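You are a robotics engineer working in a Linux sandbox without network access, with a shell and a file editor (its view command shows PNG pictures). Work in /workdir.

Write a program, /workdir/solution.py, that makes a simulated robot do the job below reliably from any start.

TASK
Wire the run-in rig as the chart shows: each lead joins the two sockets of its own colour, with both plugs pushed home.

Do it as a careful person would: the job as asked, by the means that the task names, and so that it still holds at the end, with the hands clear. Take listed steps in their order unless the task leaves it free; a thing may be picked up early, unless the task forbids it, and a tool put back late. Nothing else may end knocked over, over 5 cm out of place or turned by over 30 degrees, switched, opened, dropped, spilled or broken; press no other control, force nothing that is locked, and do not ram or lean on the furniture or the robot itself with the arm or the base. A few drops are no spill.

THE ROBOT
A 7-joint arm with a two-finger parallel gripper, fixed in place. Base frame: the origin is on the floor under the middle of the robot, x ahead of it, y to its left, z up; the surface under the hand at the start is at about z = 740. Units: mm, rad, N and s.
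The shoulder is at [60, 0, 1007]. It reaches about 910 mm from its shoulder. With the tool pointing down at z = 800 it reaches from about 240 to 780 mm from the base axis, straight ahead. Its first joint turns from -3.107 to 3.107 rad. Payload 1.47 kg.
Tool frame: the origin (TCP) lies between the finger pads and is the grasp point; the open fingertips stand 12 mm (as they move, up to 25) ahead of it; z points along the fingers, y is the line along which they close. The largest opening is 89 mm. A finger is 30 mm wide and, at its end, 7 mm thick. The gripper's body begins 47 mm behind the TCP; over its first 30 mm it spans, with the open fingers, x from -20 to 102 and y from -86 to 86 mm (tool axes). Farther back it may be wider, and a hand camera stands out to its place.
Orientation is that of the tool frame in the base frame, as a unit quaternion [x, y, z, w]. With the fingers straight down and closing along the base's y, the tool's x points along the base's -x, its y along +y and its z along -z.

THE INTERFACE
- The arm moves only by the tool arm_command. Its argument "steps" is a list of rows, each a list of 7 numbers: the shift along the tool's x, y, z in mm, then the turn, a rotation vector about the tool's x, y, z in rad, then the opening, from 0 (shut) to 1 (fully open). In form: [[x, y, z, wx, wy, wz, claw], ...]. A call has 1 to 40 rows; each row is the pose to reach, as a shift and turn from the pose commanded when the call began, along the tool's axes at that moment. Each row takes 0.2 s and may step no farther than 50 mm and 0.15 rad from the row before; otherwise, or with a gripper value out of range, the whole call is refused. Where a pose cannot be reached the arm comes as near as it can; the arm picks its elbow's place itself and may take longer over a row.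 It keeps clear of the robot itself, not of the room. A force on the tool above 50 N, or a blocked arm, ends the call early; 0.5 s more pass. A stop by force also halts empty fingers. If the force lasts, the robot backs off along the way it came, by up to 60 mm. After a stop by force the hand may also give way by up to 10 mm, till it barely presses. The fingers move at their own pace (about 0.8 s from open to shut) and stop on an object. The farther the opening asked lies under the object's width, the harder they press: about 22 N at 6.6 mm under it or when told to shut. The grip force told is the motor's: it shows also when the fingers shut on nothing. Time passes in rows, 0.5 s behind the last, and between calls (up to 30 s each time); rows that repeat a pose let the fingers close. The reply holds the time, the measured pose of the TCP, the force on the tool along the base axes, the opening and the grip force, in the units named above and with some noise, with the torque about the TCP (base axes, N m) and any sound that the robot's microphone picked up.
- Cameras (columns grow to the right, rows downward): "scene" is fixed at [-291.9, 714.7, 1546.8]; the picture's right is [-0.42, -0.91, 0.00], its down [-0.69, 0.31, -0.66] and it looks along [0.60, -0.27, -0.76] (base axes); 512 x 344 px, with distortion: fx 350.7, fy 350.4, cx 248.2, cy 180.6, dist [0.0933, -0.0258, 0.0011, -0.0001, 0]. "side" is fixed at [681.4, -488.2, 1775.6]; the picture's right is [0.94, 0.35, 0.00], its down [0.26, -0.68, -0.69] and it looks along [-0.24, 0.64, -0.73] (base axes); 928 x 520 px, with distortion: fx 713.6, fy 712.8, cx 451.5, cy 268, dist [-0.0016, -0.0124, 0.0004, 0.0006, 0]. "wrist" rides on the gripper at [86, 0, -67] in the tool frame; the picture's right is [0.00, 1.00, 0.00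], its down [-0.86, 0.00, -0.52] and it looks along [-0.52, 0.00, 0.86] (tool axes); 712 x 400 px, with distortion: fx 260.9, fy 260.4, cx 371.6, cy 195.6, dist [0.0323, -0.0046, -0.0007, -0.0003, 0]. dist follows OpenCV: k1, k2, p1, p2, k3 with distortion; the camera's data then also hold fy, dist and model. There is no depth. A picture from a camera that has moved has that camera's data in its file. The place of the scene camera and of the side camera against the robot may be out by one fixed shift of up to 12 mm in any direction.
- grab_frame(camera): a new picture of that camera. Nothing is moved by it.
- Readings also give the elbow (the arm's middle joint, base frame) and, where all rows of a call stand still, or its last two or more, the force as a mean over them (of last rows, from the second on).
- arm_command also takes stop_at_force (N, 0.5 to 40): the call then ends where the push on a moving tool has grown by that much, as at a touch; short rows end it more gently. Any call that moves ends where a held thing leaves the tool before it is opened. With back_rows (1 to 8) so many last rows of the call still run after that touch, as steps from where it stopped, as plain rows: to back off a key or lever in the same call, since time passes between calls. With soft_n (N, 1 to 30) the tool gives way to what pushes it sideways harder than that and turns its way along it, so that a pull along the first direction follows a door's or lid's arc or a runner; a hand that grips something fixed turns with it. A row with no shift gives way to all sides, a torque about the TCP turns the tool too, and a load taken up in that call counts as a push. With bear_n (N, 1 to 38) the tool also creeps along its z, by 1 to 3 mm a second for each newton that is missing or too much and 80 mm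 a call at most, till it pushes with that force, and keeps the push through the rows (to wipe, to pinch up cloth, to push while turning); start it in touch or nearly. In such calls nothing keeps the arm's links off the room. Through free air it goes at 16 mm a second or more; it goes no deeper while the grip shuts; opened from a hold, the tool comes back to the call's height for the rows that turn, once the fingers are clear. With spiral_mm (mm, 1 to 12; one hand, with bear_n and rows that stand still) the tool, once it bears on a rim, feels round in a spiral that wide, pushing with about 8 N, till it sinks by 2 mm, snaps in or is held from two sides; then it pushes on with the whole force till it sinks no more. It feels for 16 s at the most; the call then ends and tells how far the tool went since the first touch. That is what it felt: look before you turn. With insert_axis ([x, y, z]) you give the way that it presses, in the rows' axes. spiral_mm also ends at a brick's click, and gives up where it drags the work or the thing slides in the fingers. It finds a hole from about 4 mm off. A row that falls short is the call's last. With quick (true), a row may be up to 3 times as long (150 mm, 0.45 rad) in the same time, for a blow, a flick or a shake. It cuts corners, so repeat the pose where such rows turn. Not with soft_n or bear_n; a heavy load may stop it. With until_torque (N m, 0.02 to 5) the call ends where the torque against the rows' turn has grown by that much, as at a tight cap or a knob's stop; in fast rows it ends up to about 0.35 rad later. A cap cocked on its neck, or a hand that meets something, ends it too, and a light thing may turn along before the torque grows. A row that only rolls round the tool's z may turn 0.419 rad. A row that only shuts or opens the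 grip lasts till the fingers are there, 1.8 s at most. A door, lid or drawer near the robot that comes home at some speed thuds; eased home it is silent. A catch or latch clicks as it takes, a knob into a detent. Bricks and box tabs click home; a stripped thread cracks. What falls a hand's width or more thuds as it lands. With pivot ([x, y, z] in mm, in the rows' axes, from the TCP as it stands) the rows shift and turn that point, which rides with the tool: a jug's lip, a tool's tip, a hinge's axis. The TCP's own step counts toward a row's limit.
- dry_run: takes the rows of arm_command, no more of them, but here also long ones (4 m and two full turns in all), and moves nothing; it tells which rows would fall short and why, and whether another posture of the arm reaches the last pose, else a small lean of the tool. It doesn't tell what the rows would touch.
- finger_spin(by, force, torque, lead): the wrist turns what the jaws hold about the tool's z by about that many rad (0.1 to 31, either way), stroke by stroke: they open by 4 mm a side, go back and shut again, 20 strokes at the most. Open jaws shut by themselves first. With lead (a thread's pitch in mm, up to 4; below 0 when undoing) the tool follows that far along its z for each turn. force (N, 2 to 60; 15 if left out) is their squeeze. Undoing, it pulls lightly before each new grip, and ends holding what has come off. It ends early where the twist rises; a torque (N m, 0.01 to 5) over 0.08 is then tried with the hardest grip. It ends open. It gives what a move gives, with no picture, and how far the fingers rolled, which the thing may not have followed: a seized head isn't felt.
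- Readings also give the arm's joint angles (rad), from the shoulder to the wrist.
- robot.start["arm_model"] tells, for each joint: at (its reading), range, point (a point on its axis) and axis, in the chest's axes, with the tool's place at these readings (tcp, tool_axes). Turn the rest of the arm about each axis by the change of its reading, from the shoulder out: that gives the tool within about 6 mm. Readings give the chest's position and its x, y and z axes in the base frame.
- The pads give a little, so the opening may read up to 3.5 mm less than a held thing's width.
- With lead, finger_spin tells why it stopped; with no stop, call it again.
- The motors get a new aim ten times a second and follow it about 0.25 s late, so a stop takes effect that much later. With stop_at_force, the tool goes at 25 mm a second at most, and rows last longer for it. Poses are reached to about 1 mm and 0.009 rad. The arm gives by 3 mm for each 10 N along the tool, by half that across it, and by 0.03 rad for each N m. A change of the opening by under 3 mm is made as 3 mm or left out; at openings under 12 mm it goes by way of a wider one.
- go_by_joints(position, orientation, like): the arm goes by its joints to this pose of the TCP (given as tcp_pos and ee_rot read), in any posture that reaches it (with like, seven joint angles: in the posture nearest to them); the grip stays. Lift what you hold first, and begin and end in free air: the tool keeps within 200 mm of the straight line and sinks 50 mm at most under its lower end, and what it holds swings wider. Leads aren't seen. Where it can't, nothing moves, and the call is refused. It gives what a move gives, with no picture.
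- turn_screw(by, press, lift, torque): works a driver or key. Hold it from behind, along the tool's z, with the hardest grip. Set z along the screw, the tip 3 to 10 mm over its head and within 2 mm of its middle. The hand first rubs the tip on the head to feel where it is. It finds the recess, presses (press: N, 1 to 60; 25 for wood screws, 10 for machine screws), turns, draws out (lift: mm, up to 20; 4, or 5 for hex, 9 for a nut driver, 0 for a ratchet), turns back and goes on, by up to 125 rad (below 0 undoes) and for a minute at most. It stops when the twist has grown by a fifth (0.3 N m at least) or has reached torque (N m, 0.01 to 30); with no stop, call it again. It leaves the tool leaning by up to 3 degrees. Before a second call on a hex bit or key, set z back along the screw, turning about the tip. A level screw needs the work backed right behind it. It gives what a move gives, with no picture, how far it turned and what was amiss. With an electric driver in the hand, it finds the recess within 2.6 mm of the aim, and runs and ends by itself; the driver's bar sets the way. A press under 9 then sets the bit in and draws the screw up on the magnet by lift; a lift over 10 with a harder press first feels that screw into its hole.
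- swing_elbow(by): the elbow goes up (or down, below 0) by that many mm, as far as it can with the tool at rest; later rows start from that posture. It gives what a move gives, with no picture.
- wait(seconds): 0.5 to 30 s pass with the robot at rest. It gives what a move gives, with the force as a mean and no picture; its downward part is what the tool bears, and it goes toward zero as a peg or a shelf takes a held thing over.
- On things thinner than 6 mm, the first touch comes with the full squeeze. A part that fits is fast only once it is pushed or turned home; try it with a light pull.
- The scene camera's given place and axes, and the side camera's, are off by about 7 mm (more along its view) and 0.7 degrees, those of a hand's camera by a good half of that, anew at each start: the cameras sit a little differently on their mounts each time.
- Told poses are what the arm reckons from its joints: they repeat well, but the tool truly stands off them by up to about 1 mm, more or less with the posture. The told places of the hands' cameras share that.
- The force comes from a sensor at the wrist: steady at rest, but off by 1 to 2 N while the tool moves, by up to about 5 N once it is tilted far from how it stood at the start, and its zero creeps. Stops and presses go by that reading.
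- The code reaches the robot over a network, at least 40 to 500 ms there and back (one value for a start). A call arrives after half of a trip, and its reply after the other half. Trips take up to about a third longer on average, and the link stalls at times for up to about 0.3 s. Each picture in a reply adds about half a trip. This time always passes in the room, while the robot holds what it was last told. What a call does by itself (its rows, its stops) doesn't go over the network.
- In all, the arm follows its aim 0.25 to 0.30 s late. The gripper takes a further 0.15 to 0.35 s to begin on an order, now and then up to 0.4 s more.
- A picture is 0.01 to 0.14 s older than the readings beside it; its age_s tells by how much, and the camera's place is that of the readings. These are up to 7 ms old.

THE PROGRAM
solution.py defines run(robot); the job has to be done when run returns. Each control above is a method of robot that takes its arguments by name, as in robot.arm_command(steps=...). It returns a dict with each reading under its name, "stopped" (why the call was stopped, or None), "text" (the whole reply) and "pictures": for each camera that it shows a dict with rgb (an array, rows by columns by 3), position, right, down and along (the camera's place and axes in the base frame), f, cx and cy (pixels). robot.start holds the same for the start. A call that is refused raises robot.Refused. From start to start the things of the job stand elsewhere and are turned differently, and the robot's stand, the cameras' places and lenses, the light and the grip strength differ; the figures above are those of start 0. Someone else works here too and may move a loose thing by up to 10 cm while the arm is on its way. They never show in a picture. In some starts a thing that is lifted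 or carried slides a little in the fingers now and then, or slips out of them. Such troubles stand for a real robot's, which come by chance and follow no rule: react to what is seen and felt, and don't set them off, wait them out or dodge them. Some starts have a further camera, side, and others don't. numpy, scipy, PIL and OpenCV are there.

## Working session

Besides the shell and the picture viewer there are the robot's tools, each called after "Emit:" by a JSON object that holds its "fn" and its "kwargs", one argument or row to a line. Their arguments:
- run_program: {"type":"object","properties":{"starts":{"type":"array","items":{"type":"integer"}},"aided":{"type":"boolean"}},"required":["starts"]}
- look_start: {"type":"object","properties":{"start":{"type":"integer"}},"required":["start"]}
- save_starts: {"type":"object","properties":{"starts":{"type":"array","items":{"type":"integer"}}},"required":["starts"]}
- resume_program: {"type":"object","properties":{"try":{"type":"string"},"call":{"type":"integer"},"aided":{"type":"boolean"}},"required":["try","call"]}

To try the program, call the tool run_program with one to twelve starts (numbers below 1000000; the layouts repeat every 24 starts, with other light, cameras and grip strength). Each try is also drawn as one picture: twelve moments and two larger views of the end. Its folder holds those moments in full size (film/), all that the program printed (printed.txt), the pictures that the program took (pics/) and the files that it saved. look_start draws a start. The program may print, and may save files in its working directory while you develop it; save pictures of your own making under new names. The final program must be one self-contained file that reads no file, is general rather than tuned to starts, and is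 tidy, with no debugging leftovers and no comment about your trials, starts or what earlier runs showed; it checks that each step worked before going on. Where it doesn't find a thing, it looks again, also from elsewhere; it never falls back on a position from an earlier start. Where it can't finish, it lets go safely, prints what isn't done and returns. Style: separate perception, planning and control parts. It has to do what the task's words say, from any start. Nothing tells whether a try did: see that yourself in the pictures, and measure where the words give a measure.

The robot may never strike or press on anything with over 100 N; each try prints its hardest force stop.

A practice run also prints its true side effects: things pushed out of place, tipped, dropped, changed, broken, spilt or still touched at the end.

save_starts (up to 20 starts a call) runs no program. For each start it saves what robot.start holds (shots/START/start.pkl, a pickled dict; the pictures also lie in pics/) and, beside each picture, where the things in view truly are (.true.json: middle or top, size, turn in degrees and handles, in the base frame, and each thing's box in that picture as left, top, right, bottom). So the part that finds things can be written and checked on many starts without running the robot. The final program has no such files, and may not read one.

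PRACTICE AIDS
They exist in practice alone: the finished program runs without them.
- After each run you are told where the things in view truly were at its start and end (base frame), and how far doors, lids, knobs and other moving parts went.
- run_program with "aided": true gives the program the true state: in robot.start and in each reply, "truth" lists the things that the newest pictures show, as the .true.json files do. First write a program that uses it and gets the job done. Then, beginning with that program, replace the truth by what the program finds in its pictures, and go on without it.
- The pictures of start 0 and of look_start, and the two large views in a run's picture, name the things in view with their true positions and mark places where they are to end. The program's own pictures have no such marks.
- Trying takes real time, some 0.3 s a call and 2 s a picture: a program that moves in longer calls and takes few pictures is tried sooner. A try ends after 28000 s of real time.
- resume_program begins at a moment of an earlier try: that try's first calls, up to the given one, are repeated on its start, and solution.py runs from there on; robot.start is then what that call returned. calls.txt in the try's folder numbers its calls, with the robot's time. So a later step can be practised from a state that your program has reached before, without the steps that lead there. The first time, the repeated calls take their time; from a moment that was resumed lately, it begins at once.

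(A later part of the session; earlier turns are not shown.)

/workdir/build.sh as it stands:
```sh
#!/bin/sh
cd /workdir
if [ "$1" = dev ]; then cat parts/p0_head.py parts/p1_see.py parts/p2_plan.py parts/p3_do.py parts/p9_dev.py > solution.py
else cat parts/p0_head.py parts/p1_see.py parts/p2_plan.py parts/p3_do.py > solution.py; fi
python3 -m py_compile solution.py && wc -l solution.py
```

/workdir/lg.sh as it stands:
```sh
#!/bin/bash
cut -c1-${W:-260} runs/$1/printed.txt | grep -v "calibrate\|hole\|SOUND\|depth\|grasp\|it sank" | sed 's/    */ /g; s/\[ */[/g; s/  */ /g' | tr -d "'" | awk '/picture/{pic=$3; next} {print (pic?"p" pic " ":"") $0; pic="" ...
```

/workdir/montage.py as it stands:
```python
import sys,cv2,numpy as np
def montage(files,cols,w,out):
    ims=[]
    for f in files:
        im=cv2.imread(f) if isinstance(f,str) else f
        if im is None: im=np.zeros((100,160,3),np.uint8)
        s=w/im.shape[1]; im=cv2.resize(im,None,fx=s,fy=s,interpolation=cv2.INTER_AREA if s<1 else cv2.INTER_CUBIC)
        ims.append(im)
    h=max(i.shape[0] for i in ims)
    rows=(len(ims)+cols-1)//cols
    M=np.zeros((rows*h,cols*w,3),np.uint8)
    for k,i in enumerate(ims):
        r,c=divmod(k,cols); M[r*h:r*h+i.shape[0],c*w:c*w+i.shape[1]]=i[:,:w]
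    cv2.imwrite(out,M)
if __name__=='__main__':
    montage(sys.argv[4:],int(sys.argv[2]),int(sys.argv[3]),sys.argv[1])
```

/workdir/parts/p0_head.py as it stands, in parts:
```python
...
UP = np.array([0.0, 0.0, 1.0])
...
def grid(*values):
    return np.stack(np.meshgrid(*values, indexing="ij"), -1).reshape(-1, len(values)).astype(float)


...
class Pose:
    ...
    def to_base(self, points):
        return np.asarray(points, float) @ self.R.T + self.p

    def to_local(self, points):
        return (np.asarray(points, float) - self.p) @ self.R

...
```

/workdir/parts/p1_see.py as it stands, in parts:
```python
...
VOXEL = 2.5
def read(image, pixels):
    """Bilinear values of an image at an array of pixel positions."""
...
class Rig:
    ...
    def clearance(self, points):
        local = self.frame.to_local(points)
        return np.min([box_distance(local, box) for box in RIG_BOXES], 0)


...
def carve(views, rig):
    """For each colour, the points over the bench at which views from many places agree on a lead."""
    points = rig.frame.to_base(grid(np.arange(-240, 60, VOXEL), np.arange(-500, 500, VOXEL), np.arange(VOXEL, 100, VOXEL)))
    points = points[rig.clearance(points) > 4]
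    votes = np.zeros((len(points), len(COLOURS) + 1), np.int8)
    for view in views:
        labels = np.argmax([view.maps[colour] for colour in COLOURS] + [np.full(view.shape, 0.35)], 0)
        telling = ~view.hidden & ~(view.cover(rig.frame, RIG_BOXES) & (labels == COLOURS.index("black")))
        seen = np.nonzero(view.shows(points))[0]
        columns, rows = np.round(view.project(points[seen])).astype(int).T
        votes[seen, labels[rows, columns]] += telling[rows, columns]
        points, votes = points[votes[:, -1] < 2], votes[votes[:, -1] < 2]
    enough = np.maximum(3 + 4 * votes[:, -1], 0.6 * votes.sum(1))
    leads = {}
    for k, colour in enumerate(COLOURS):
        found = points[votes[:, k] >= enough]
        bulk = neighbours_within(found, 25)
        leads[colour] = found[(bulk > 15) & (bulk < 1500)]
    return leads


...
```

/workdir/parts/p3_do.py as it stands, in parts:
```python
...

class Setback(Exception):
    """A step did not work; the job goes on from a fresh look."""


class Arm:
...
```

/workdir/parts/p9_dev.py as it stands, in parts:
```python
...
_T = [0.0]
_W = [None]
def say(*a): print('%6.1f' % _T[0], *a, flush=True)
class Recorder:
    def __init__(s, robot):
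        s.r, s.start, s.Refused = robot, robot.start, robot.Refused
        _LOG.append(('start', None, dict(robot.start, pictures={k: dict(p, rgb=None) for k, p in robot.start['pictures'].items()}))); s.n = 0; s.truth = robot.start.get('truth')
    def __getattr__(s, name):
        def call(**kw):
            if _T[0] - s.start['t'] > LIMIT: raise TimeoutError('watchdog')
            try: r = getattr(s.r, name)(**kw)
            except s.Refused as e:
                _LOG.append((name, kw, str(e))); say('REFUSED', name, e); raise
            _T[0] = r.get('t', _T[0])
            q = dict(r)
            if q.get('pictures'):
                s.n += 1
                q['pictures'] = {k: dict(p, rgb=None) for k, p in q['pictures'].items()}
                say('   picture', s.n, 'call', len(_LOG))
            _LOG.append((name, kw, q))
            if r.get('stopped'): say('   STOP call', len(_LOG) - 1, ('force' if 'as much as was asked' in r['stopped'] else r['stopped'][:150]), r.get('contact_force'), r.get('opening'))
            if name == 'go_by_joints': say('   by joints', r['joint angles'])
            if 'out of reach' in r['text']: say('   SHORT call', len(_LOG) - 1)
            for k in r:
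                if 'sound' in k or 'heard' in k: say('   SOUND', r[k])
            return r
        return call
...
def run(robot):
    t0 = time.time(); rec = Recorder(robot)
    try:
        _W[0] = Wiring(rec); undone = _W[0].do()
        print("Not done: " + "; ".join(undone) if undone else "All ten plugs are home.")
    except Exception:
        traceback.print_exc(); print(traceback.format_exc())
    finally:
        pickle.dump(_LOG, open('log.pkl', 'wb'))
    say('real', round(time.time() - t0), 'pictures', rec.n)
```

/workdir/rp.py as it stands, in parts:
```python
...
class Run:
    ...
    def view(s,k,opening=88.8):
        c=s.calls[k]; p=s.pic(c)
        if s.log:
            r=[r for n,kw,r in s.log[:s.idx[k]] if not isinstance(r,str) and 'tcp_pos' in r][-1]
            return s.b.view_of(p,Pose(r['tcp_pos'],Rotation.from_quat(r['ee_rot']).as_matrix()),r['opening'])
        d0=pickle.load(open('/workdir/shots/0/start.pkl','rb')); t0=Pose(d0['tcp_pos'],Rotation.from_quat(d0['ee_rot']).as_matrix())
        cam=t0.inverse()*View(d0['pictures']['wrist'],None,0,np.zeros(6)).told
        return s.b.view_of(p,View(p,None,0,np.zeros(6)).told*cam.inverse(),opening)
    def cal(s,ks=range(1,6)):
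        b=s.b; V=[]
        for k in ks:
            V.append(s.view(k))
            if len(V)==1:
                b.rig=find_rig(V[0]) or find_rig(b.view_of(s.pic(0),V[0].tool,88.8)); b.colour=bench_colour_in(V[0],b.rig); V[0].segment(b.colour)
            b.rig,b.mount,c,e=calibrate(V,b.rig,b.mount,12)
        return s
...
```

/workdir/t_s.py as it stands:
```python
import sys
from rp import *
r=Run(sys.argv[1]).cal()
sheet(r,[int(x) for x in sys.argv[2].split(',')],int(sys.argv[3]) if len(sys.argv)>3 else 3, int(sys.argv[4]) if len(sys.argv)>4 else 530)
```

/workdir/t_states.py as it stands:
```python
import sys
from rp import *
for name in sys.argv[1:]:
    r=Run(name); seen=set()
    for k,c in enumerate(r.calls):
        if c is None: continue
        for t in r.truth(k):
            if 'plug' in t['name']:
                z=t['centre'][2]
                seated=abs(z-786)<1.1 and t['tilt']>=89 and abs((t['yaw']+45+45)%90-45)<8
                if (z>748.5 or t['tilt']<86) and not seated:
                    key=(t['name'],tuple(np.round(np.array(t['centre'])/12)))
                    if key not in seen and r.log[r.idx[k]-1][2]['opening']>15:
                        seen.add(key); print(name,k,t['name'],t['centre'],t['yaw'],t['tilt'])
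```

View /workdir/tmp/m.png

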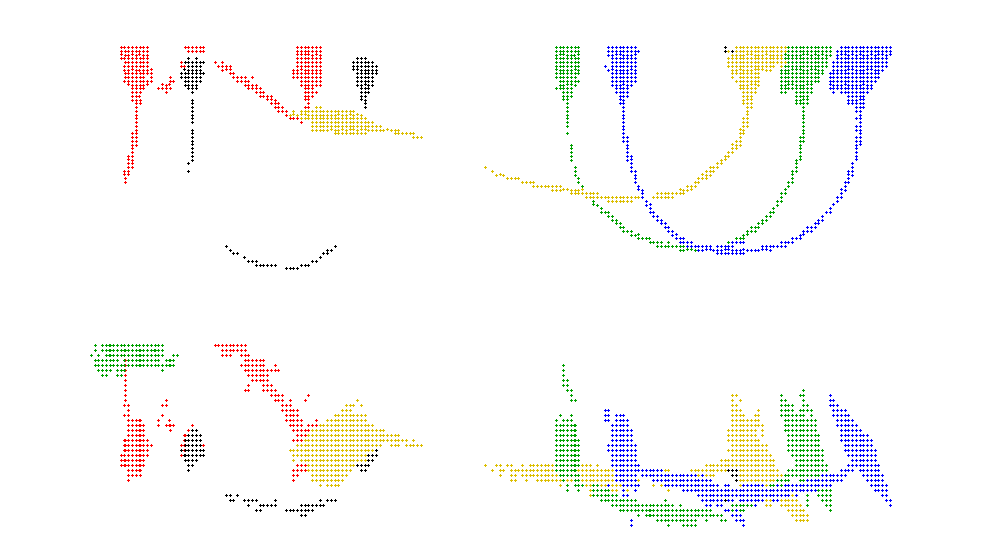

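```bash
cd /workdir; python3 - <<'E'
def sub(s,a,b,n=1):
    assert s.count(a)>=1,a
    return s.replace(a,b,n)
p='parts/p1_see.py'; s=open(p).read()
s=sub(s,'''    points = rig.frame.to_base(grid(np.arange(-240, 60, VOXEL), np.arange(-500, 500, VOXEL), np.arange(VOXEL, 100, VOXEL)))
    points = points[rig.clearance(points) > 4]
''','''    floor = rig.frame.to_base(grid(np.arange(-240, 60, VOXEL), np.arange(-500, 500, VOXEL), [0]))
    floor = floor[rig.clearance(floor) > 4]
    points = np.concatenate([floor + height * UP for height in np.arange(VOXEL, 100, VOXEL)])
''')
s=sub(s,"np.full(view.shape, 0.35)","np.full(view.shape, 0.25)")
s=sub(s,"points, votes = points[votes[:, -1] < 2], votes[votes[:, -1] < 2]","points, votes = points[votes[:, -1] < 3], votes[votes[:, -1] < 3]")
s=sub(s,"3 + 4 * votes[:, -1]","3 + 3 * votes[:, -1]")
open(p,'w').write(s)
E
python3 - <<'E'
from rp import *
r0=Run('009_start7').cal(); b=r0.b
r=Run('010_start7'); r.b=b
V=[r.view(k) for k in range(1,20)]
V=[v for v in V if v.opening>80]; print(len(V))
L=carve(V,b.rig)
im=np.full((520+260,1600,3),255,np.uint8)
C={'red':(0,0,255),'black':(0,0,0),'yellow':(0,190,220),'green':(0,160,0),'blue':(255,0,0)}
for c,p in L.items():
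    for x,y,z in b.rig.frame.to_local(p):
        cv2.circle(im,(int(800-y*1.5),int(100-x*1.5)),1,C[c],-1); cv2.circle(im,(int(800-y*1.5),int(760-z*2)),1,C[c],-1)
im=np.vstack([im[60:380,300:1300],im[540:,300:1300]])
cv2.imwrite('tmp/m.png',im)
E
./build.sh dev
```

```text
12
1652 solution.py
```

View /workdir/tmp/m.png

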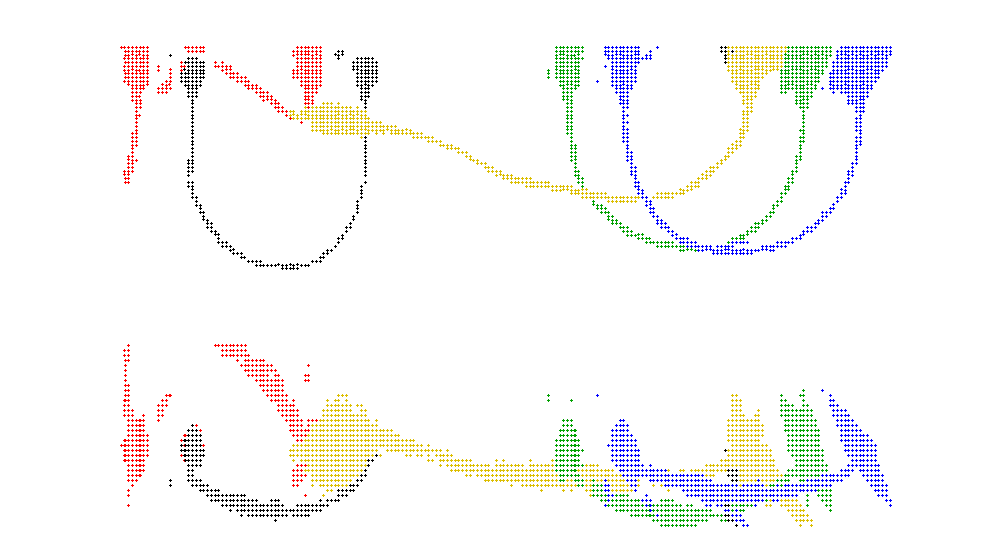

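```bash
cd /workdir; python3 - <<'E'
p='parts/p9_dev.py'; s=open(p).read()
s=s.replace("def say(*a): print('%6.1f' % _T[0], *a, flush=True)","_F = []\ndef say(*a):\n    if not _F: _F.append(open('trace.txt', 'w'))\n    print('%6.1f' % _T[0], *a, flush=True, file=_F[0])")
s=s.replace("class Recorder:","class Setback(Exception):\n    def __init__(s, text):\n        super().__init__(text); say('SETBACK', text)\nclass Recorder:")
s=s.replace("traceback.print_exc(); print(traceback.format_exc())","print(traceback.format_exc())")
open(p,'w').write(s)
E
sed -i 's/printed.txt/trace.txt/' lg.sh; ./build.sh dev
```

```text
1658 solution.py
```

Emit:
{"fn": "run_program", "kwargs": {
  "starts": [8,9,10,11,31,24,25,26],
  "aided": true
}}

```text
start 8: the program ran to its end; ended at 729 s after 291 calls; force stops 0; side effects: none; picture: runs/011_start8/film.png
truly, at the start (base frame, mm): red lead middle [89.0, 590.0, 743.0]; red plug middle [126.0, 695.0, 746.0], turned -50.0 degrees; red plug middle [200.0, 606.0, 746.0], turned -50.0 degrees; black lead middle [211.0, 431.0, 743.0]; black plug middle [254.0, 535.0, 746.0], turned -53.0 degrees; black plug middle [323.0, 442.0, 746.0], turned -53.0 degrees; yellow lead middle [355.0, 291.0, 743.0]; yellow plug middle [354.0, 402.0, 746.0], turned -28.0 degrees; yellow plug middle [456.0, 346.0, 746.0], turned -33.0 degrees; green lead middle [383.0, 275.0, 744.0]; green plug middle [400.0, 385.0, 746.0], turned -39.0 degrees; green plug middle [489.0, 311.0, 746.0], turned -41.0 degrees; blue lead middle [564.0, 173.0, 743.0]; blue plug middle [552.0, 284.0, 746.0], turned -25.0 degrees; blue plug middle [657.0, 235.0, 746.0], turned -25.0 degrees
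truly, at the end (base frame, mm): red lead middle [290.0, 506.0, 773.0]; red plug middle [317.0, 614.0, 786.0], turned -45.0 degrees; red plug middle [398.0, 533.0, 786.0], turned -45.0 degrees; black lead middle [317.0, 480.0, 771.0]; black plug middle [343.0, 588.0, 786.0], turned -45.0 degrees; black plug middle [424.0, 506.0, 786.0], turned -45.0 degrees; yellow lead middle [503.0, 323.0, 780.0]; yellow plug middle [493.0, 437.0, 786.0], turned -45.0 degrees; yellow plug middle [605.0, 326.0, 786.0], turned -45.0 degrees; green lead middle [545.0, 288.0, 782.0]; green plug middle [519.0, 411.0, 786.0], turned 135.0 degrees; green plug middle [631.0, 299.0, 786.0], turned 135.0 degrees; blue lead middle [538.0, 265.0, 772.0]; blue plug middle [546.0, 385.0, 786.0], turned -45.0 degrees; blue plug middle [657.0, 273.0, 786.0], turned -45.0 degrees
Trying again: a red plug is not where it was seen
Trying again: a green plug is not where it was seen
Trying again: a green plug is not where it was seen
Trying again: missed a green plug
Trying again: missed a green plug
Trying again: a green plug is not where it was seen
Trying again: a green plug is not where it was seen
Trying again: a green plug is not where it was seen
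All ten plugs are home.

start 9: the program ran to its end; ended at 448 s after 197 calls; force stops 0; side effects: none; picture: runs/011_start9/film.png
truly, at the start (base frame, mm): red lead middle [104.0, 576.0, 743.0]; red plug middle [65.0, 681.0, 746.0], turned -10.0 degrees; red plug middle [179.0, 660.0, 746.0], turned -10.0 degrees; black lead middle [231.0, 391.0, 743.0]; black plug middle [247.0, 502.0, 746.0], turned -40.0 degrees; black plug middle [337.0, 428.0, 746.0], turned -40.0 degrees; yellow lead middle [411.0, 266.0, 743.0]; yellow plug middle [414.0, 373.0, 746.0], turned -28.0 degrees; yellow plug middle [516.0, 318.0, 746.0], turned -28.0 degrees; green lead middle [342.0, 202.0, 743.0]; green plug middle [368.0, 311.0, 746.0], turned -45.0 degrees; green plug middle [450.0, 229.0, 746.0], turned -45.0 degrees; blue lead middle [622.0, 139.0, 743.0]; blue plug middle [619.0, 250.0, 746.0], turned -29.0 degrees; blue plug middle [720.0, 194.0, 746.0], turned -29.0 degrees
truly, at the end (base frame, mm): red lead middle [220.0, 507.0, 772.0]; red plug middle [246.0, 614.0, 786.0], turned -45.0 degrees; red plug middle [327.0, 533.0, 786.0], turned -45.0 degrees; black lead middle [247.0, 480.0, 770.0]; black plug middle [272.0, 588.0, 786.0], turned -45.0 degrees; black plug middle [353.0, 506.0, 786.0], turned -45.0 degrees; yellow lead middle [410.0, 322.0, 771.0]; yellow plug middle [423.0, 437.0, 786.0], turned -45.0 degrees; yellow plug middle [534.0, 325.0, 786.0], turned -45.0 degrees; green lead middle [441.0, 291.0, 773.0]; green plug middle [449.0, 411.0, 786.0], turned -45.0 degrees; green plug middle [561.0, 299.0, 786.0], turned -45.0 degrees; blue lead middle [467.0, 265.0, 774.0]; blue plug middle [475.0, 385.0,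 786.0], turned -45.0 degrees; blue plug middle [587.0, 273.0, 786.0], turned -45.0 degrees
All ten plugs are home.

start 10: the program ran to its end; ended at 547 s after 230 calls; force stops 0; side effects: none; picture: runs/011_start10/film.png
truly, at the start (base frame, mm): red lead middle [153.0, 635.0, 743.0]; red plug middle [198.0, 737.0, 746.0], turned -55.0 degrees; red plug middle [265.0, 642.0, 746.0], turned -55.0 degrees; black lead middle [210.0, 417.0, 743.0]; black plug middle [278.0, 506.0, 746.0], turned -69.0 degrees; black plug middle [320.0, 398.0, 746.0], turned -69.0 degrees; yellow lead middle [388.0, 303.0, 743.0]; yellow plug middle [424.0, 408.0, 746.0], turned -50.0 degrees; yellow plug middle [499.0, 319.0, 746.0], turned -50.0 degrees; green lead middle [419.0, 226.0, 744.0]; green plug middle [457.0, 331.0, 746.0], turned -50.0 degrees; green plug middle [530.0, 241.0, 746.0], turned -51.0 degrees; blue lead middle [525.0, 144.0, 743.0]; blue plug middle [608.0, 218.0, 746.0], turned -79.0 degrees; blue plug middle [630.0, 104.0, 746.0], turned -79.0 degrees
truly, at the end (base frame, mm): red lead middle [290.0, 436.0, 772.0]; red plug middle [317.0, 543.0, 786.0], turned -45.0 degrees; red plug middle [398.0, 462.0, 786.0], turned -45.0 degrees; black lead middle [318.0, 409.0, 770.0]; black plug middle [343.0, 517.0, 786.0], turned -45.0 degrees; black plug middle [424.0, 436.0, 786.0], turned -45.0 degrees; yellow lead middle [485.0, 245.0, 780.0]; yellow plug middle [493.0, 366.0, 786.0], turned -45.0 degrees; yellow plug middle [605.0, 255.0, 786.0], turned -45.0 degrees; green lead middle [518.0, 220.0, 782.0]; green plug middle [519.0, 340.0, 786.0], turned -45.0 degrees; green plug middle [631.0, 229.0, 786.0],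 turned -45.0 degrees; blue lead middle [537.0, 204.0, 770.0]; blue plug middle [657.0, 203.0, 786.0], turned -45.0 degrees; blue plug middle [546.0, 314.0, 786.0], turned -45.0 degrees
All ten plugs are home.

start 11: the program ran to its end; ended at 519 s after 207 calls; force stops 0; side effects: none; picture: runs/011_start11/film.png
truly, at the start (base frame, mm): red lead middle [230.0, 392.0, 743.0]; red plug middle [260.0, 500.0, 746.0], turned -47.0 degrees; red plug middle [339.0, 415.0, 746.0], turned -47.0 degrees; black lead middle [262.0, 223.0, 743.0]; black plug middle [293.0, 331.0, 746.0], turned -47.0 degrees; black plug middle [372.0, 246.0, 746.0], turned -47.0 degrees; yellow lead middle [478.0, 110.0, 744.0]; yellow plug middle [444.0, 209.0, 746.0], turned -17.0 degrees; yellow plug middle [563.0, 195.0, 746.0], turned -18.0 degrees; green lead middle [483.0, 121.0, 743.0]; green plug middle [528.0, 232.0, 746.0], turned -47.0 degrees; green plug middle [586.0, 130.0, 746.0], turned -50.0 degrees; blue lead middle [568.0, -50.0, 743.0]; blue plug middle [588.0, 60.0, 746.0], turned -41.0 degrees; blue plug middle [675.0, -16.0, 746.0], turned -41.0 degrees
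truly, at the end (base frame, mm): red lead middle [291.0, 366.0, 770.0]; red plug middle [317.0, 472.0, 786.0], turned -45.0 degrees; red plug middle [398.0, 391.0, 786.0], turned -45.0 degrees; black lead middle [316.0, 342.0, 773.0]; black plug middle [343.0, 446.0, 786.0], turned -45.0 degrees; black plug middle [424.0, 365.0, 786.0], turned -45.0 degrees; yellow lead middle [485.0, 176.0, 773.0]; yellow plug middle [493.0, 296.0, 786.0], turned -45.0 degrees; yellow plug middle [605.0, 184.0, 786.0], turned -45.0 degrees; green lead middle [512.0, 150.0, 771.0]; green plug middle [520.0, 270.0, 786.0], turned -45.0 degrees; green plug middle [631.0, 158.0, 786.0], turned -45.0 degrees; blue lead middle [537.0, 123.0, 775.0]; blue plug middle [546.0, 243.0, 786.0], turned -45.0 degrees; blue plug middle [658.0, 132.0, 786.0], turned -45.0 degrees
All ten plugs are home.

start 31: the program ran to its end; ended at 488 s after 209 calls; force stops 0; side effects: none; picture: runs/011_start31/film.png
truly, at the start (base frame, mm): red lead middle [192.0, 342.0, 743.0]; red plug middle [145.0, 443.0, 746.0], turned -6.0 degrees; red plug middle [260.0, 431.0, 746.0], turned -6.0 degrees; black lead middle [412.0, 192.0, 743.0]; black plug middle [371.0, 294.0, 746.0], turned -10.0 degrees; black plug middle [485.0, 280.0, 746.0], turned -12.0 degrees; yellow lead middle [439.0, 221.0, 744.0]; yellow plug middle [457.0, 332.0, 746.0], turned -40.0 degrees; yellow plug middle [545.0, 256.0, 746.0], turned -39.0 degrees; green lead middle [548.0, 102.0, 743.0]; green plug middle [577.0, 210.0, 746.0], turned -46.0 degrees; green plug middle [657.0, 126.0, 746.0], turned -46.0 degrees; blue lead middle [714.0, -29.0, 743.0]; blue plug middle [700.0, 82.0,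 746.0], turned -24.0 degrees; blue plug middle [806.0, 34.0, 746.0], turned -24.0 degrees
truly, at the end (base frame, mm): red lead middle [361.0, 365.0, 774.0]; red plug middle [387.0, 473.0, 786.0], turned -45.0 degrees; red plug middle [469.0, 391.0, 786.0], turned -45.0 degrees; black lead middle [385.0, 340.0, 774.0]; black plug middle [413.0, 446.0, 786.0], turned -45.0 degrees; black plug middle [495.0, 365.0, 786.0], turned -45.0 degrees; yellow lead middle [556.0, 177.0, 771.0]; yellow plug middle [564.0, 296.0, 786.0], turned -45.0 degrees; yellow plug middle [676.0, 184.0, 786.0], turned -45.0 degrees; green lead middle [583.0, 151.0, 769.0]; green plug middle [590.0, 270.0, 786.0], turned -45.0 degrees; green plug middle [702.0, 158.0, 786.0], turned -45.0 degrees; blue lead middle [608.0, 124.0, 773.0]; blue plug middle [616.0, 243.0, 786.0], turned -45.0 degrees; blue plug middle [728.0, 132.0, 786.0], turned -45.0 degrees
Trying again: a black plug is not where it was seen
Trying again: a blue plug is not where it was seen
All ten plugs are home.

start 24: the program ran to its end; ended at 559 s after 213 calls; force stops 0; side effects: none; picture: runs/011_start24/film.png
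truly, at the start (base frame, mm): red lead middle [74.0, 641.0, 743.0]; red plug middle [58.0, 751.0, 746.0], turned -23.0 degrees; red plug middle [165.0, 706.0, 746.0], turned -23.0 degrees; black lead middle [121.0, 495.0, 743.0]; black plug middle [211.0, 562.0, 746.0], turned -84.0 degrees; black plug middle [223.0, 447.0, 747.0], turned -85.0 degrees; yellow lead middle [212.0, 413.0, 743.0]; yellow plug middle [262.0, 513.0, 746.0], turned -58.0 degrees; yellow plug middle [324.0, 415.0, 746.0], turned -58.0 degrees; green lead middle [324.0, 295.0, 743.0]; green plug middle [365.0, 400.0, 746.0], turned -53.0 degrees; green plug middle [435.0, 307.0, 746.0], turned -53.0 degrees; blue lead middle [553.0, 83.0, 743.0]; blue plug middle [585.0, 190.0, 746.0], turned -48.0 degrees; blue plug middle [663.0, 104.0, 746.0], turned -48.0 degrees
truly, at the end (base frame, mm): red lead middle [267.0, 513.0, 789.0]; red plug middle [246.0, 614.0, 786.0], turned -45.0 degrees; red plug middle [327.0, 533.0, 786.0], turned 165.0 degrees; black lead middle [288.0, 468.0, 780.0]; black plug middle [272.0, 588.0, 786.0], turned -45.0 degrees; black plug middle [354.0, 506.0, 786.0], turned -44.0 degrees; yellow lead middle [408.0, 364.0, 781.0]; yellow plug middle [423.0, 437.0, 786.0], turned -45.0 degrees; yellow plug middle [534.0, 326.0, 786.0], turned -46.0 degrees; green lead middle [441.0, 292.0, 768.0]; green plug middle [449.0, 411.0, 786.0], turned -45.0 degrees; green plug middle [561.0, 299.0, 786.0], turned -45.0 degrees; blue lead middle [467.0, 265.0, 771.0]; blue plug middle [475.0, 385.0, 786.0], turned -45.0 degrees; blue plug middle [587.0, 273.0, 786.0], turned -45.0 degrees
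Trying again: a blue plug is not where it was seen
Trying again: missed a red plug
All ten plugs are home.

start 25: the program ran to its end; ended at 489 s after 203 calls; force stops 0; side effects: none; picture: runs/011_start25/film.png
truly, at the start (base frame, mm): red lead middle [175.0, 447.0, 744.0]; red plug middle [116.0, 553.0, 746.0], turned 1.0 degrees; red plug middle [236.0, 531.0, 746.0], turned 2.0 degrees; black lead middle [206.0, 475.0, 743.0]; black plug middle [211.0, 588.0, 746.0], turned -34.0 degrees; black plug middle [306.0, 522.0, 746.0], turned -33.0 degrees; yellow lead middle [307.0, 411.0, 743.0]; yellow plug middle [368.0, 513.0, 746.0], turned -70.0 degrees; yellow plug middle [407.0, 403.0, 746.0], turned -70.0 degrees; green lead middle [308.0, 260.0, 742.0]; green plug middle [323.0, 371.0, 747.0], turned -39.0 degrees; green plug middle [413.0, 299.0, 746.0], turned -39.0 degrees; blue lead middle [579.0, 188.0, 743.0]; blue plug middle [658.0, 267.0, 746.0], turned -76.0 degrees; blue plug middle [686.0, 154.0, 746.0], turned -76.0 degrees
truly, at the end (base frame, mm): red lead middle [257.0, 540.0, 771.0]; red plug middle [281.0, 649.0, 786.0], turned -45.0 degrees; red plug middle [363.0, 568.0, 786.0], turned -45.0 degrees; black lead middle [281.0, 516.0, 770.0]; black plug middle [307.0, 623.0, 786.0], turned -45.0 degrees; black plug middle [389.0, 542.0, 786.0], turned -45.0 degrees; yellow lead middle [461.0, 345.0, 774.0]; yellow plug middle [458.0, 473.0, 786.0], turned -45.0 degrees; yellow plug middle [570.0, 361.0, 786.0], turned -45.0 degrees; green lead middle [477.0, 327.0, 769.0]; green plug middle [484.0, 446.0, 786.0], turned -45.0 degrees; green plug middle [596.0, 335.0, 786.0], turned -45.0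 degrees; blue lead middle [503.0, 301.0, 771.0]; blue plug middle [510.0, 420.0, 786.0], turned -45.0 degrees; blue plug middle [622.0, 309.0, 786.0], turned -45.0 degrees
Trying again: a blue plug is not where it was seen
All ten plugs are home.

start 26: the program ran to its end; ended at 505 s after 213 calls; force stops 0; side effects: none; picture: runs/011_start26/film.png
truly, at the start (base frame, mm): red lead middle [233.0, 336.0, 743.0]; red plug middle [267.0, 442.0, 746.0], turned -49.0 degrees; red plug middle [344.0, 355.0, 746.0], turned -49.0 degrees; black lead middle [327.0, 185.0, 744.0]; black plug middle [338.0, 296.0, 746.0], turned -34.0 degrees; black plug middle [430.0, 228.0, 746.0], turned -37.0 degrees; yellow lead middle [393.0, 180.0, 743.0]; yellow plug middle [420.0, 289.0, 746.0], turned -44.0 degrees; yellow plug middle [502.0, 207.0, 746.0], turned -45.0 degrees; green lead middle [445.0, 53.0, 743.0]; green plug middle [509.0, 144.0, 746.0], turned -67.0 degrees; green plug middle [556.0, 38.0, 746.0], turned -67.0 degrees; blue lead middle [748.0, -46.0, 743.0]; blue plug middle [758.0, 65.0, 746.0], turned -36.0 degrees; blue plug middle [852.0, -3.0, 746.0], turned -36.0 degrees
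truly, at the end (base frame, mm): red lead middle [326.0, 330.0, 770.0]; red plug middle [352.0, 437.0, 786.0], turned -45.0 degrees; red plug middle [433.0, 356.0, 786.0], turned -45.0 degrees; black lead middle [367.0, 295.0, 774.0]; black plug middle [378.0, 411.0, 786.0], turned -45.0 degrees; black plug middle [459.0, 330.0, 786.0], turned -45.0 degrees; yellow lead middle [518.0, 144.0, 772.0]; yellow plug middle [529.0, 260.0, 786.0], turned -45.0 degrees; yellow plug middle [640.0, 149.0, 786.0], turned -45.0 degrees; green lead middle [547.0, 115.0, 770.0]; green plug middle [555.0, 234.0, 786.0], turned -45.0 degrees; green plug middle [667.0, 123.0, 786.0], turned -45.0 degrees; blue lead middle [573.0, 87.0, 776.0]; blue plug middle [581.0, 208.0, 786.0], turned -45.0 degrees; blue plug middle [693.0, 96.0, 786.0], turned -45.0 degrees
Trying again: a black plug is not where it was seen
Trying again: a blue plug is not where it was seen
All ten plugs are home.
```

```bash
cd /workdir; ./lg.sh 011_start8 | awk '$1+0>0 || /^p/' | sed -n '7,200p' | cut -c1-200
```

```text
 15.0 pick (body, set 8, 26.0, 1.5, lean 0, direct, , 0.0 0.0 0.5, [0. 2.4])
 42.9 by joints [0.108, 0.452, 0.281, 1.532, -0.136, 1.173, 2.431]
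p6  44.5 loose *blu [-40.8 -268.2 6.8] h20 0.99 | *blu [-80.6 -159.6 6.9] h20 0.99 ; kept 8
 44.5 pick (body, set 8, 26.0, 1.5, lean 0, direct, , 0.0 0.0 0.0, [0. 2.4])
 53.9 shut 12.8
p7  63.2 pin [0.2 -0. -0. ] pitch -0.2
p8  74.8 gap 9 -0.5
 74.8 loose *blu [-81. -159. 7.2] h4 0.99 ; kept 8
 74.8 MOVE (blue, [-81. -159. 7.2] h4, 0.99, 6)
 74.8 pick (body, set 8, 26.0, 1.5, lean 0, direct, , 0.0 0.0 0.0, [0. 2.8])
p9  78.7 loose *blu [-81. -158.5 6.8] h3 0.99 ; kept 8
 78.7 pick (body, set 8, 26.0, 1.5, lean 0, direct, , 0.0 0.0 0.0, [0. 2.8])
 85.7 shut 13.1
p10  95.2 pin [0.2 -0. -0.1] pitch -0.2
p11  106.8 gap 6 -0.5
 106.8 loose ; kept 8
 106.8 MOVE (black, [-130. 115.3 6.6] h-9, 0.98, 3)
 106.8 pick (body, set 8, 26.0, 1.5, lean 0, direct, , 0.0 0.0 0.5, [0. -2.7])
 119.6 by joints [0.653, 0.159, 0.408, 1.941, -0.073, 1.059, -2.676]
p12  121.1 loose *bla [-130. 115.1 6.8] h-9 0.99 | *bla [-113.5 229.4 6.6] h-9 0.98 ; kept 6
 121.1 pick (body, set 8, 26.0, 1.5, lean 0, direct, , 0.0 0.0 0.0, [0. -2.7])
 128.3 shut 12.8
p13  137.8 pin [-0.3 0. 1.8] pitch 2.7
p14  149.4 gap 3 -0.5
 149.4 loose ; kept 7
 149.4 MOVE (black, [-113.5 229.4 6.6] h-9, 0.73, 1)
 149.4 pick (body, set 8, 26.0, 1.5, lean 0, direct, , 0.0 0.0 0.0, [0. -2.6])
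p15  156.7 loose *bla [-108. 234.1 6.6] h30 0.96 ; kept 6
 156.7 pick (body, set 8, 26.0, 1.5, lean 0, direct, , 0.0 0.0 0.6, [0.4 -3. ])
p16  159.7 loose *bla [-107.6 234.2 7.1] h30 0.95 ; kept 6
 159.7 pick (body, set 8, 26.0, 1.5, lean 0, direct, , 0.0 0.0 0.1, [0.4 -3. ])
 168.6 shut 13.1
p17  177.2 pin [0.2 -0. 0.5] pitch 0.7
p18  189.3 gap 1 -0.2
 189.3 loose ; kept 6
 189.3 MOVE (red, [-100.7 318.1 6.7] h-5, 0.99, 2)
 189.3 pick (body, set 8, 26.0, 1.5, lean 0, direct, , 0.0 0.0 0.0, [0. -2.5])
p19  194.9 loose *red [-90.2 433.5 6.9] h-5 0.99 | *red [-100.6 318.4 6.8] h-5 0.99 ; kept 4
 194.9 pick (body, set 8, 26.0, 1.5, lean 0, direct, , 0.0 0.0 0.0, [0. -2.5])
 203.3 shut 12.8
p20  218.2 pin [0.1 0. 0.4] pitch 0.5
p21  229.8 gap 2 -0.6
 229.8 loose ; kept 5
 229.8 MOVE (red, [-90.2 433.5 6.9] h-5, 0.74, 0)
 229.8 pick (body, set 8, 26.0, 1.5, lean 0, direct, , 0.0 0.0 0.0, [0. -2.4])
p22  237.8 loose *red [-106.5 357.4 7. ] h64 0.98 ; kept 4
 237.8 SETBACK a red plug is not where it was seen
 237.8 MOVE (red, [-106.5 357.4 7. ] h64, 0.98, 0)
 237.8 pick (body, set 8, 26.0, 1.5, lean 0, STAGE, , 0.0 0.0 4.0, [0. 2.6])
 248.6 by joints [1.412, 0.585, -0.024, 1.311, 0.01, 1.248, 2.621]
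p23  250.2 loose *red [-106.2 357.7 6.9] h65 0.99 ; kept 4
 250.2 pick (body, set 8, 26.0, 1.5, lean 0, STAGE, , 0.0 0.0 3.5, [0. 2.6])
 258.0 shut 13.1
 262.1 set down [-100. 300. 6.5] h30
p24  276.1 loose *red [-99.4 299.9 6.7] h41 0.99 ; kept 4
 276.1 MOVE (red, [-99.4 299.9 6.7] h41, 0.99, 0)
 276.1 pick (body, set 8, 26.0, 1.5, lean 0, direct, , 0.0 0.0 0.7, [0.6 -3. ])
 288.8 by joints [0.668, 0.66, 0.908, 1.45, -0.524, 1.286, -3.014]
p25  290.3 loose *red [-99.3 300.3 6.8] h41 0.99 ; kept 4
 290.3 pick (body, set 8, 26.0, 1.5, lean 0, direct, , 0.0 0.0 0.2, [0.6 -3. ])
 297.6 shut 13.1
p26  306.6 pin [-0.1 -0. 1.7] pitch 2.5
p27  318.4 gap 0 -0.4
 318.4 loose ; kept 4
 318.4 MOVE (yellow, [-104.4 -47.4 6.8] h13, 0.98, 7)
 318.4 pick (body, set 8, 26.0, 1.5, lean 0, direct, , 0.2 0.2 0.7, [0. 2.8])
 330.5 by joints [1.0, 0.188, -0.307, 1.897, 0.063, 1.065, 2.801]
p28  332.1 loose *yel [-136.9 64.1 7. ] h17 0.99 | *yel [-104. -47.2 6.8] h12 0.97 ; kept 2
 332.1 pick (body, set 8, 26.0, 1.5, lean 0, direct, , 0.3 0.3 0.3, [0. 2.9])
 340.4 shut 12.8
p29  351.8 pin [-0.2 0. 0.1] pitch 0.3
p30  363.4 gap 7 -0.1
 363.4 loose ; kept 3
 363.4 MOVE (yellow, [-136.9 64.1 7. ] h17, 0.74, 4)
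 363.4 pick (body, set 8, 26.0, 1.5, lean 0, direct, , 0.2 0.2 0.2, [0. 3.])
p31  369.2 loose *yel [-140.5 65.9 7. ] h65 0.98 ; kept 2
 369.2 pick (body, set 8, 26.0, 1.5, lean 0, direct, , 0.0 0.0 0.5, [0. 2.1])
p32  373.2 loose *yel [-140.3 66.3 6.8] h66 0.98 ; kept 2
 373.2 pick (body, set 8, 26.0, 1.5, lean 0, direct, , 0.0 0.0 0.0, [0. 2.1])
 380.7 shut 13.1
p33  391.2 pin [0. -0. 0.5] pitch 0.7
p34  402.8 gap 4 -0.1
 402.8 loose ; kept 2
 402.8 MOVE (green, [-115.3 20.4 6.6] h5, 0.98, 5)
 402.8 pick (body, set 8, 21.0, 1.5, lean 0, direct, , 0.5 0.9 0.9, [-0.2 3. ])
p35  407.2 loose *gre [-104.2 -8.9 6.6] h77 0.89 | *gre [-104.6 -108. 7. ] h2 0.77 ; kept 0
 407.2 pick (body, set 22, 26.0, 5.3, lean 0, direct, , 10.0 12.5 13.0, [0. 1.8])
p36  413.7 loose *gre [-103.6 -107.6 6.8] h2 0.95 ; kept 1
 413.7 SETBACK a green plug is not where it was seen
p37  419.9 loose ; kept 1
 419.9 search green True
p38  424.1 loose ; kept 1
 424.1 search green True
 424.1 MOVE (green, [-103.6 -107.6 6.8] h2, 0.95, 5)
 424.1 pick (cord, set 90, 26.0, 0.8, lean 0, STAGE, , 0.0 6.8 6.8, [0. 2.9])
p39  429.2 loose *gre [-99.3 -7.4 6. ] h-109 0.49 ; kept 1
 429.2 SETBACK a green plug is not where it was seen
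 429.2 MOVE (green, [-99.3 -7.4 6. ] h-109, 0.49, 5)
 429.2 pick (body, set 8, 26.0, 5.3, lean 0, direct, , 9.0 9.0 9.6, [0. -1.2])
 438.2 by joints [0.799, 0.225, 0.007, 1.838, -0.003, 1.077, -1.21]
p40  439.8 loose *gre [-112.3 -16.7 6.6] h-116 0.44 ; kept 0
 439.8 pick (body, set 8, 26.0, 5.3, lean 0, direct, , 9.0 9.0 9.1, [0. -1.1])
 447.8 shut 13.1
p41  456.8 pin None None
 459.7 set down [-140. 0. 6.5] h0
 471.1 STOP call 180 force [-0.1, -0.3, 1.2] 12.8
p42  474.6 loose *gre [-156.2 -3. 6.7] h136 0.98 | *gre [-99. -90.1 6.9] h22 0.91 ; kept 0
 474.6 MOVE (green, [-156.2 -3. 6.7] h136, 0.98, 5)
 474.6 pick (body, set 8, 26.0, 1.5, lean 0, direct, , 0.0 0.0 0.5, [0. 0.8])
 483.9 by joints [0.513, 0.056, 0.283, 2.056, -0.019, 1.03, 0.796]
p43  485.5 loose *gre [-157.1 -1.9 6.6] h136 0.98 ; kept 1
 485.5 pick (body, set 15, 26.0, 1.5, lean 0, direct, , 0.3 1.2 1.2, [0. 0.8])
 494.1 shut 12.8
p44  504.0 pin [0.6 0. -0.2] pitch -0.6
p45  516.0 gap 5 -0.4
 516.0 loose *gre [-94.5 -95.9 6.6] h-22 0.59 ; kept 0
 516.0 MOVE (green, [-94.5 -95.9 6.6] h-22, 0.59, 8)
 516.0 pick (body, set 22, 26.0, 5.3, lean 0, direct, , 8.5 11.0 11.2, [-0.7 3. ])
p46  519.4 loose *gre [-97. -95.5 6.6] h-20 0.62 ; kept 0
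 519.4 pick (cord, set 92, 26.0, 0.8, lean 0, STAGE, , 0.0 7.2 7.7, [0. 1.6])
p47  524.7 loose *gre [-99.1 -92. 7.6] h-24 0.58 ; kept 0
 524.7 pick (body, set 22, 26.0, 5.3, lean 0, direct, , 8.5 11.0 13.3, [-0.8 3. ])
p48  530.8 loose *gre [-96.9 -95. 6.6] h-20 0.48 ; kept 0
 530.8 pick (body, set 8, 26.0, 5.3, lean 0, direct, , 5.8 5.8 6.0, [-0.6 3. ])
 536.2 STOP call 208 force [0.0, 0.4, 2.6] 25.6
p49  539.1 loose *gre [-93.2 -96. 6.5] h-34 0.88 ; kept 0
 539.1 SETBACK missed a green plug
 539.1 MOVE (green, [-93.2 -96. 6.5] h-34, 0.88, 8)
 539.1 pick (cord, set 94, 26.0, 0.8, lean 0, STAGE, , 0.0 7.2 7.2, [0. 2.])
p50  544.1 loose *gre [-95.5 -94.2 7.3] h-35 0.76 ; kept 0
 544.1 pick (body, set 22, 26.0, 5.3, lean 0, direct, , 8.5 11.0 12.1, [-1.1 3. ])
p51  549.2 loose *gre [-93.1 -96.1 6.6] h-35 0.80 ; kept 0
 549.2 pick (cord, set 92, 26.0, 0.8, lean 0, STAGE, , 0.2 7.4 9.4, [0. 2.])
p52  554.5 loose *gre [-95.4 -93.9 7.3] h-35 0.71 ; kept 0
 554.5 pick (body, set 22, 26.0, 5.3, lean 0, direct, , 8.5 11.0 17.6, [-1.1 3. ])
p53  559.9 loose *gre [-93.7 -96. 6.6] h-35 0.82 ; kept 0
 559.9 pick (body, set 15, 21.0, 5.3, lean 0, direct, , 9.6 10.9 11.5, [-1.1 3. ])
 566.8 STOP call 221 force [-0.2, 0.2, 3.3] 21.1
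p54  569.7 loose *gre [-93.8 -97.6 6.4] h-38 0.63 ; kept 0
 569.7 SETBACK missed a green plug
 569.7 MOVE (green, [-93.8 -97.6 6.4] h-38, 0.63, 8)
 569.7 pick (cord, set 94, 26.0, 0.8, lean 0, STAGE, , 0.0 7.2 7.2, [0. 2.1])
p55  574.9 loose *gre [-96.5 -95.6 7.3] h-39 0.52 ; kept 0
 574.9 pick (body, set 22, 26.0, 5.3, lean 0, direct, , 8.5 11.0 12.2, [-1.2 3. ])
p56  579.7 loose *gre [-94.6 -96.9 6.3] h-38 0.66 ; kept 0
 579.7 pick (cord, set 92, 26.0, 0.8, lean 0, STAGE, , 0.0 7.2 9.2, [0. 2.])
p57  585.2 loose ; kept 1
 585.2 SETBACK a green plug is not where it was seen
p58  589.5 loose *gre [-95.6 -96.1 6.5] h-39 0.37 ; kept 0
 589.5 search green True
 589.5 MOVE (green, [-95.6 -96.1 6.5] h-39, 0.37, 8)
 589.5 pick (cord, set 70, 26.0, 0.8, lean 0, STAGE, , 3.0 9.4 9.8, [-0.9 3. ])
p59  593.1 loose ; kept 0
 593.1 SETBACK a green plug is not where it was seen
p60  596.5 loose ; kept 0
 596.5 search green True
 596.5 MOVE None
p61  601.9 loose *gre [-93.8 -96.7 6.3] h-38 0.31 ; kept 0
 601.9 search green True
 601.9 MOVE (green, [-93.8 -96.7 6.3] h-38, 0.31, 8)
 601.9 pick (cord, set 87, 21.0, 0.8, lean 0, STAGE, , 0.1 7.7 7.7, [0. 1.7])
p62  606.6 loose ; kept 0
 606.6 SETBACK a green plug is not where it was seen
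 606.6 MOVE None
p63  612.0 loose ; kept 0
 612.0 search green True
 612.0 MOVE None
p64  616.4 loose ; kept 0
 616.4 search green True
 616.4 MOVE None
p65  621.1 loose ; kept 0
 621.1 search green True
 621.1 MOVE None
p66  624.9 loose ; kept 0
 624.9 search green True
 624.9 MOVE None
 634.6 by joints [1.419, 0.581, 0.079, 1.316, -0.049, 1.244, -2.66]
p67  635.7 loose ; kept 0
 635.7 search green True
 635.7 MOVE None
 635.7 search green False
 635.7 TUG green {red: 1670, black: 197, yellow: 2134, green: 1742, blue: 2136} [([-155.6 -106.2 50.8] h-15, False, np.float64(3.1), np.float64(0.0)), ([-164.9 -103.1 50.4] h-23, False, np.float64(3.4
 635.7 pick (cord, set 59, 30.0, 0.8, lean 0, STAGE, , 0.0 3.1 3.2, [0.3 -3. ])
 653.2 shut 2.9
 653.2 set down [-180. -100. 6.5] h-30
 658.9 STOP call 257 force [1.6, 4.1, -0.8] 2.9
 662.7 STOP call 258 force [0.8, 2.4, 1.2] 2.9
p68  665.9 loose ; kept 0
p69  669.5 loose *gre [-198.9 -36.4 6.8] h72 0.98 ; kept 0
 669.5 search green True
 669.5 MOVE (green, [-198.9 -36.4 6.8] h72, 0.98, 8)
 669.5 pick (body, set 8, 26.0, 1.5, lean 0, direct, , 0.0 0.0 0.5, [0. 1.8])
 678.8 by joints [0.609, -0.106, 0.094, 2.241, 0.014, 1.005, 1.791]
p70  680.3 loose *gre [-198.9 -34.9 6.7] h73 0.85 ; kept 0
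```

```bash
cd /workdir; python3 t_s.py 011_start8 6,35,36,39,40,41,42,45,46,48,58,68; python3 t_states.py 011_start8
```

```text
011_start8 34 green plug [425.0, 370.0, 753.0] -136.0 67
011_start8 68 green plug [433.0, 297.0, 760.0] -157.0 50
```

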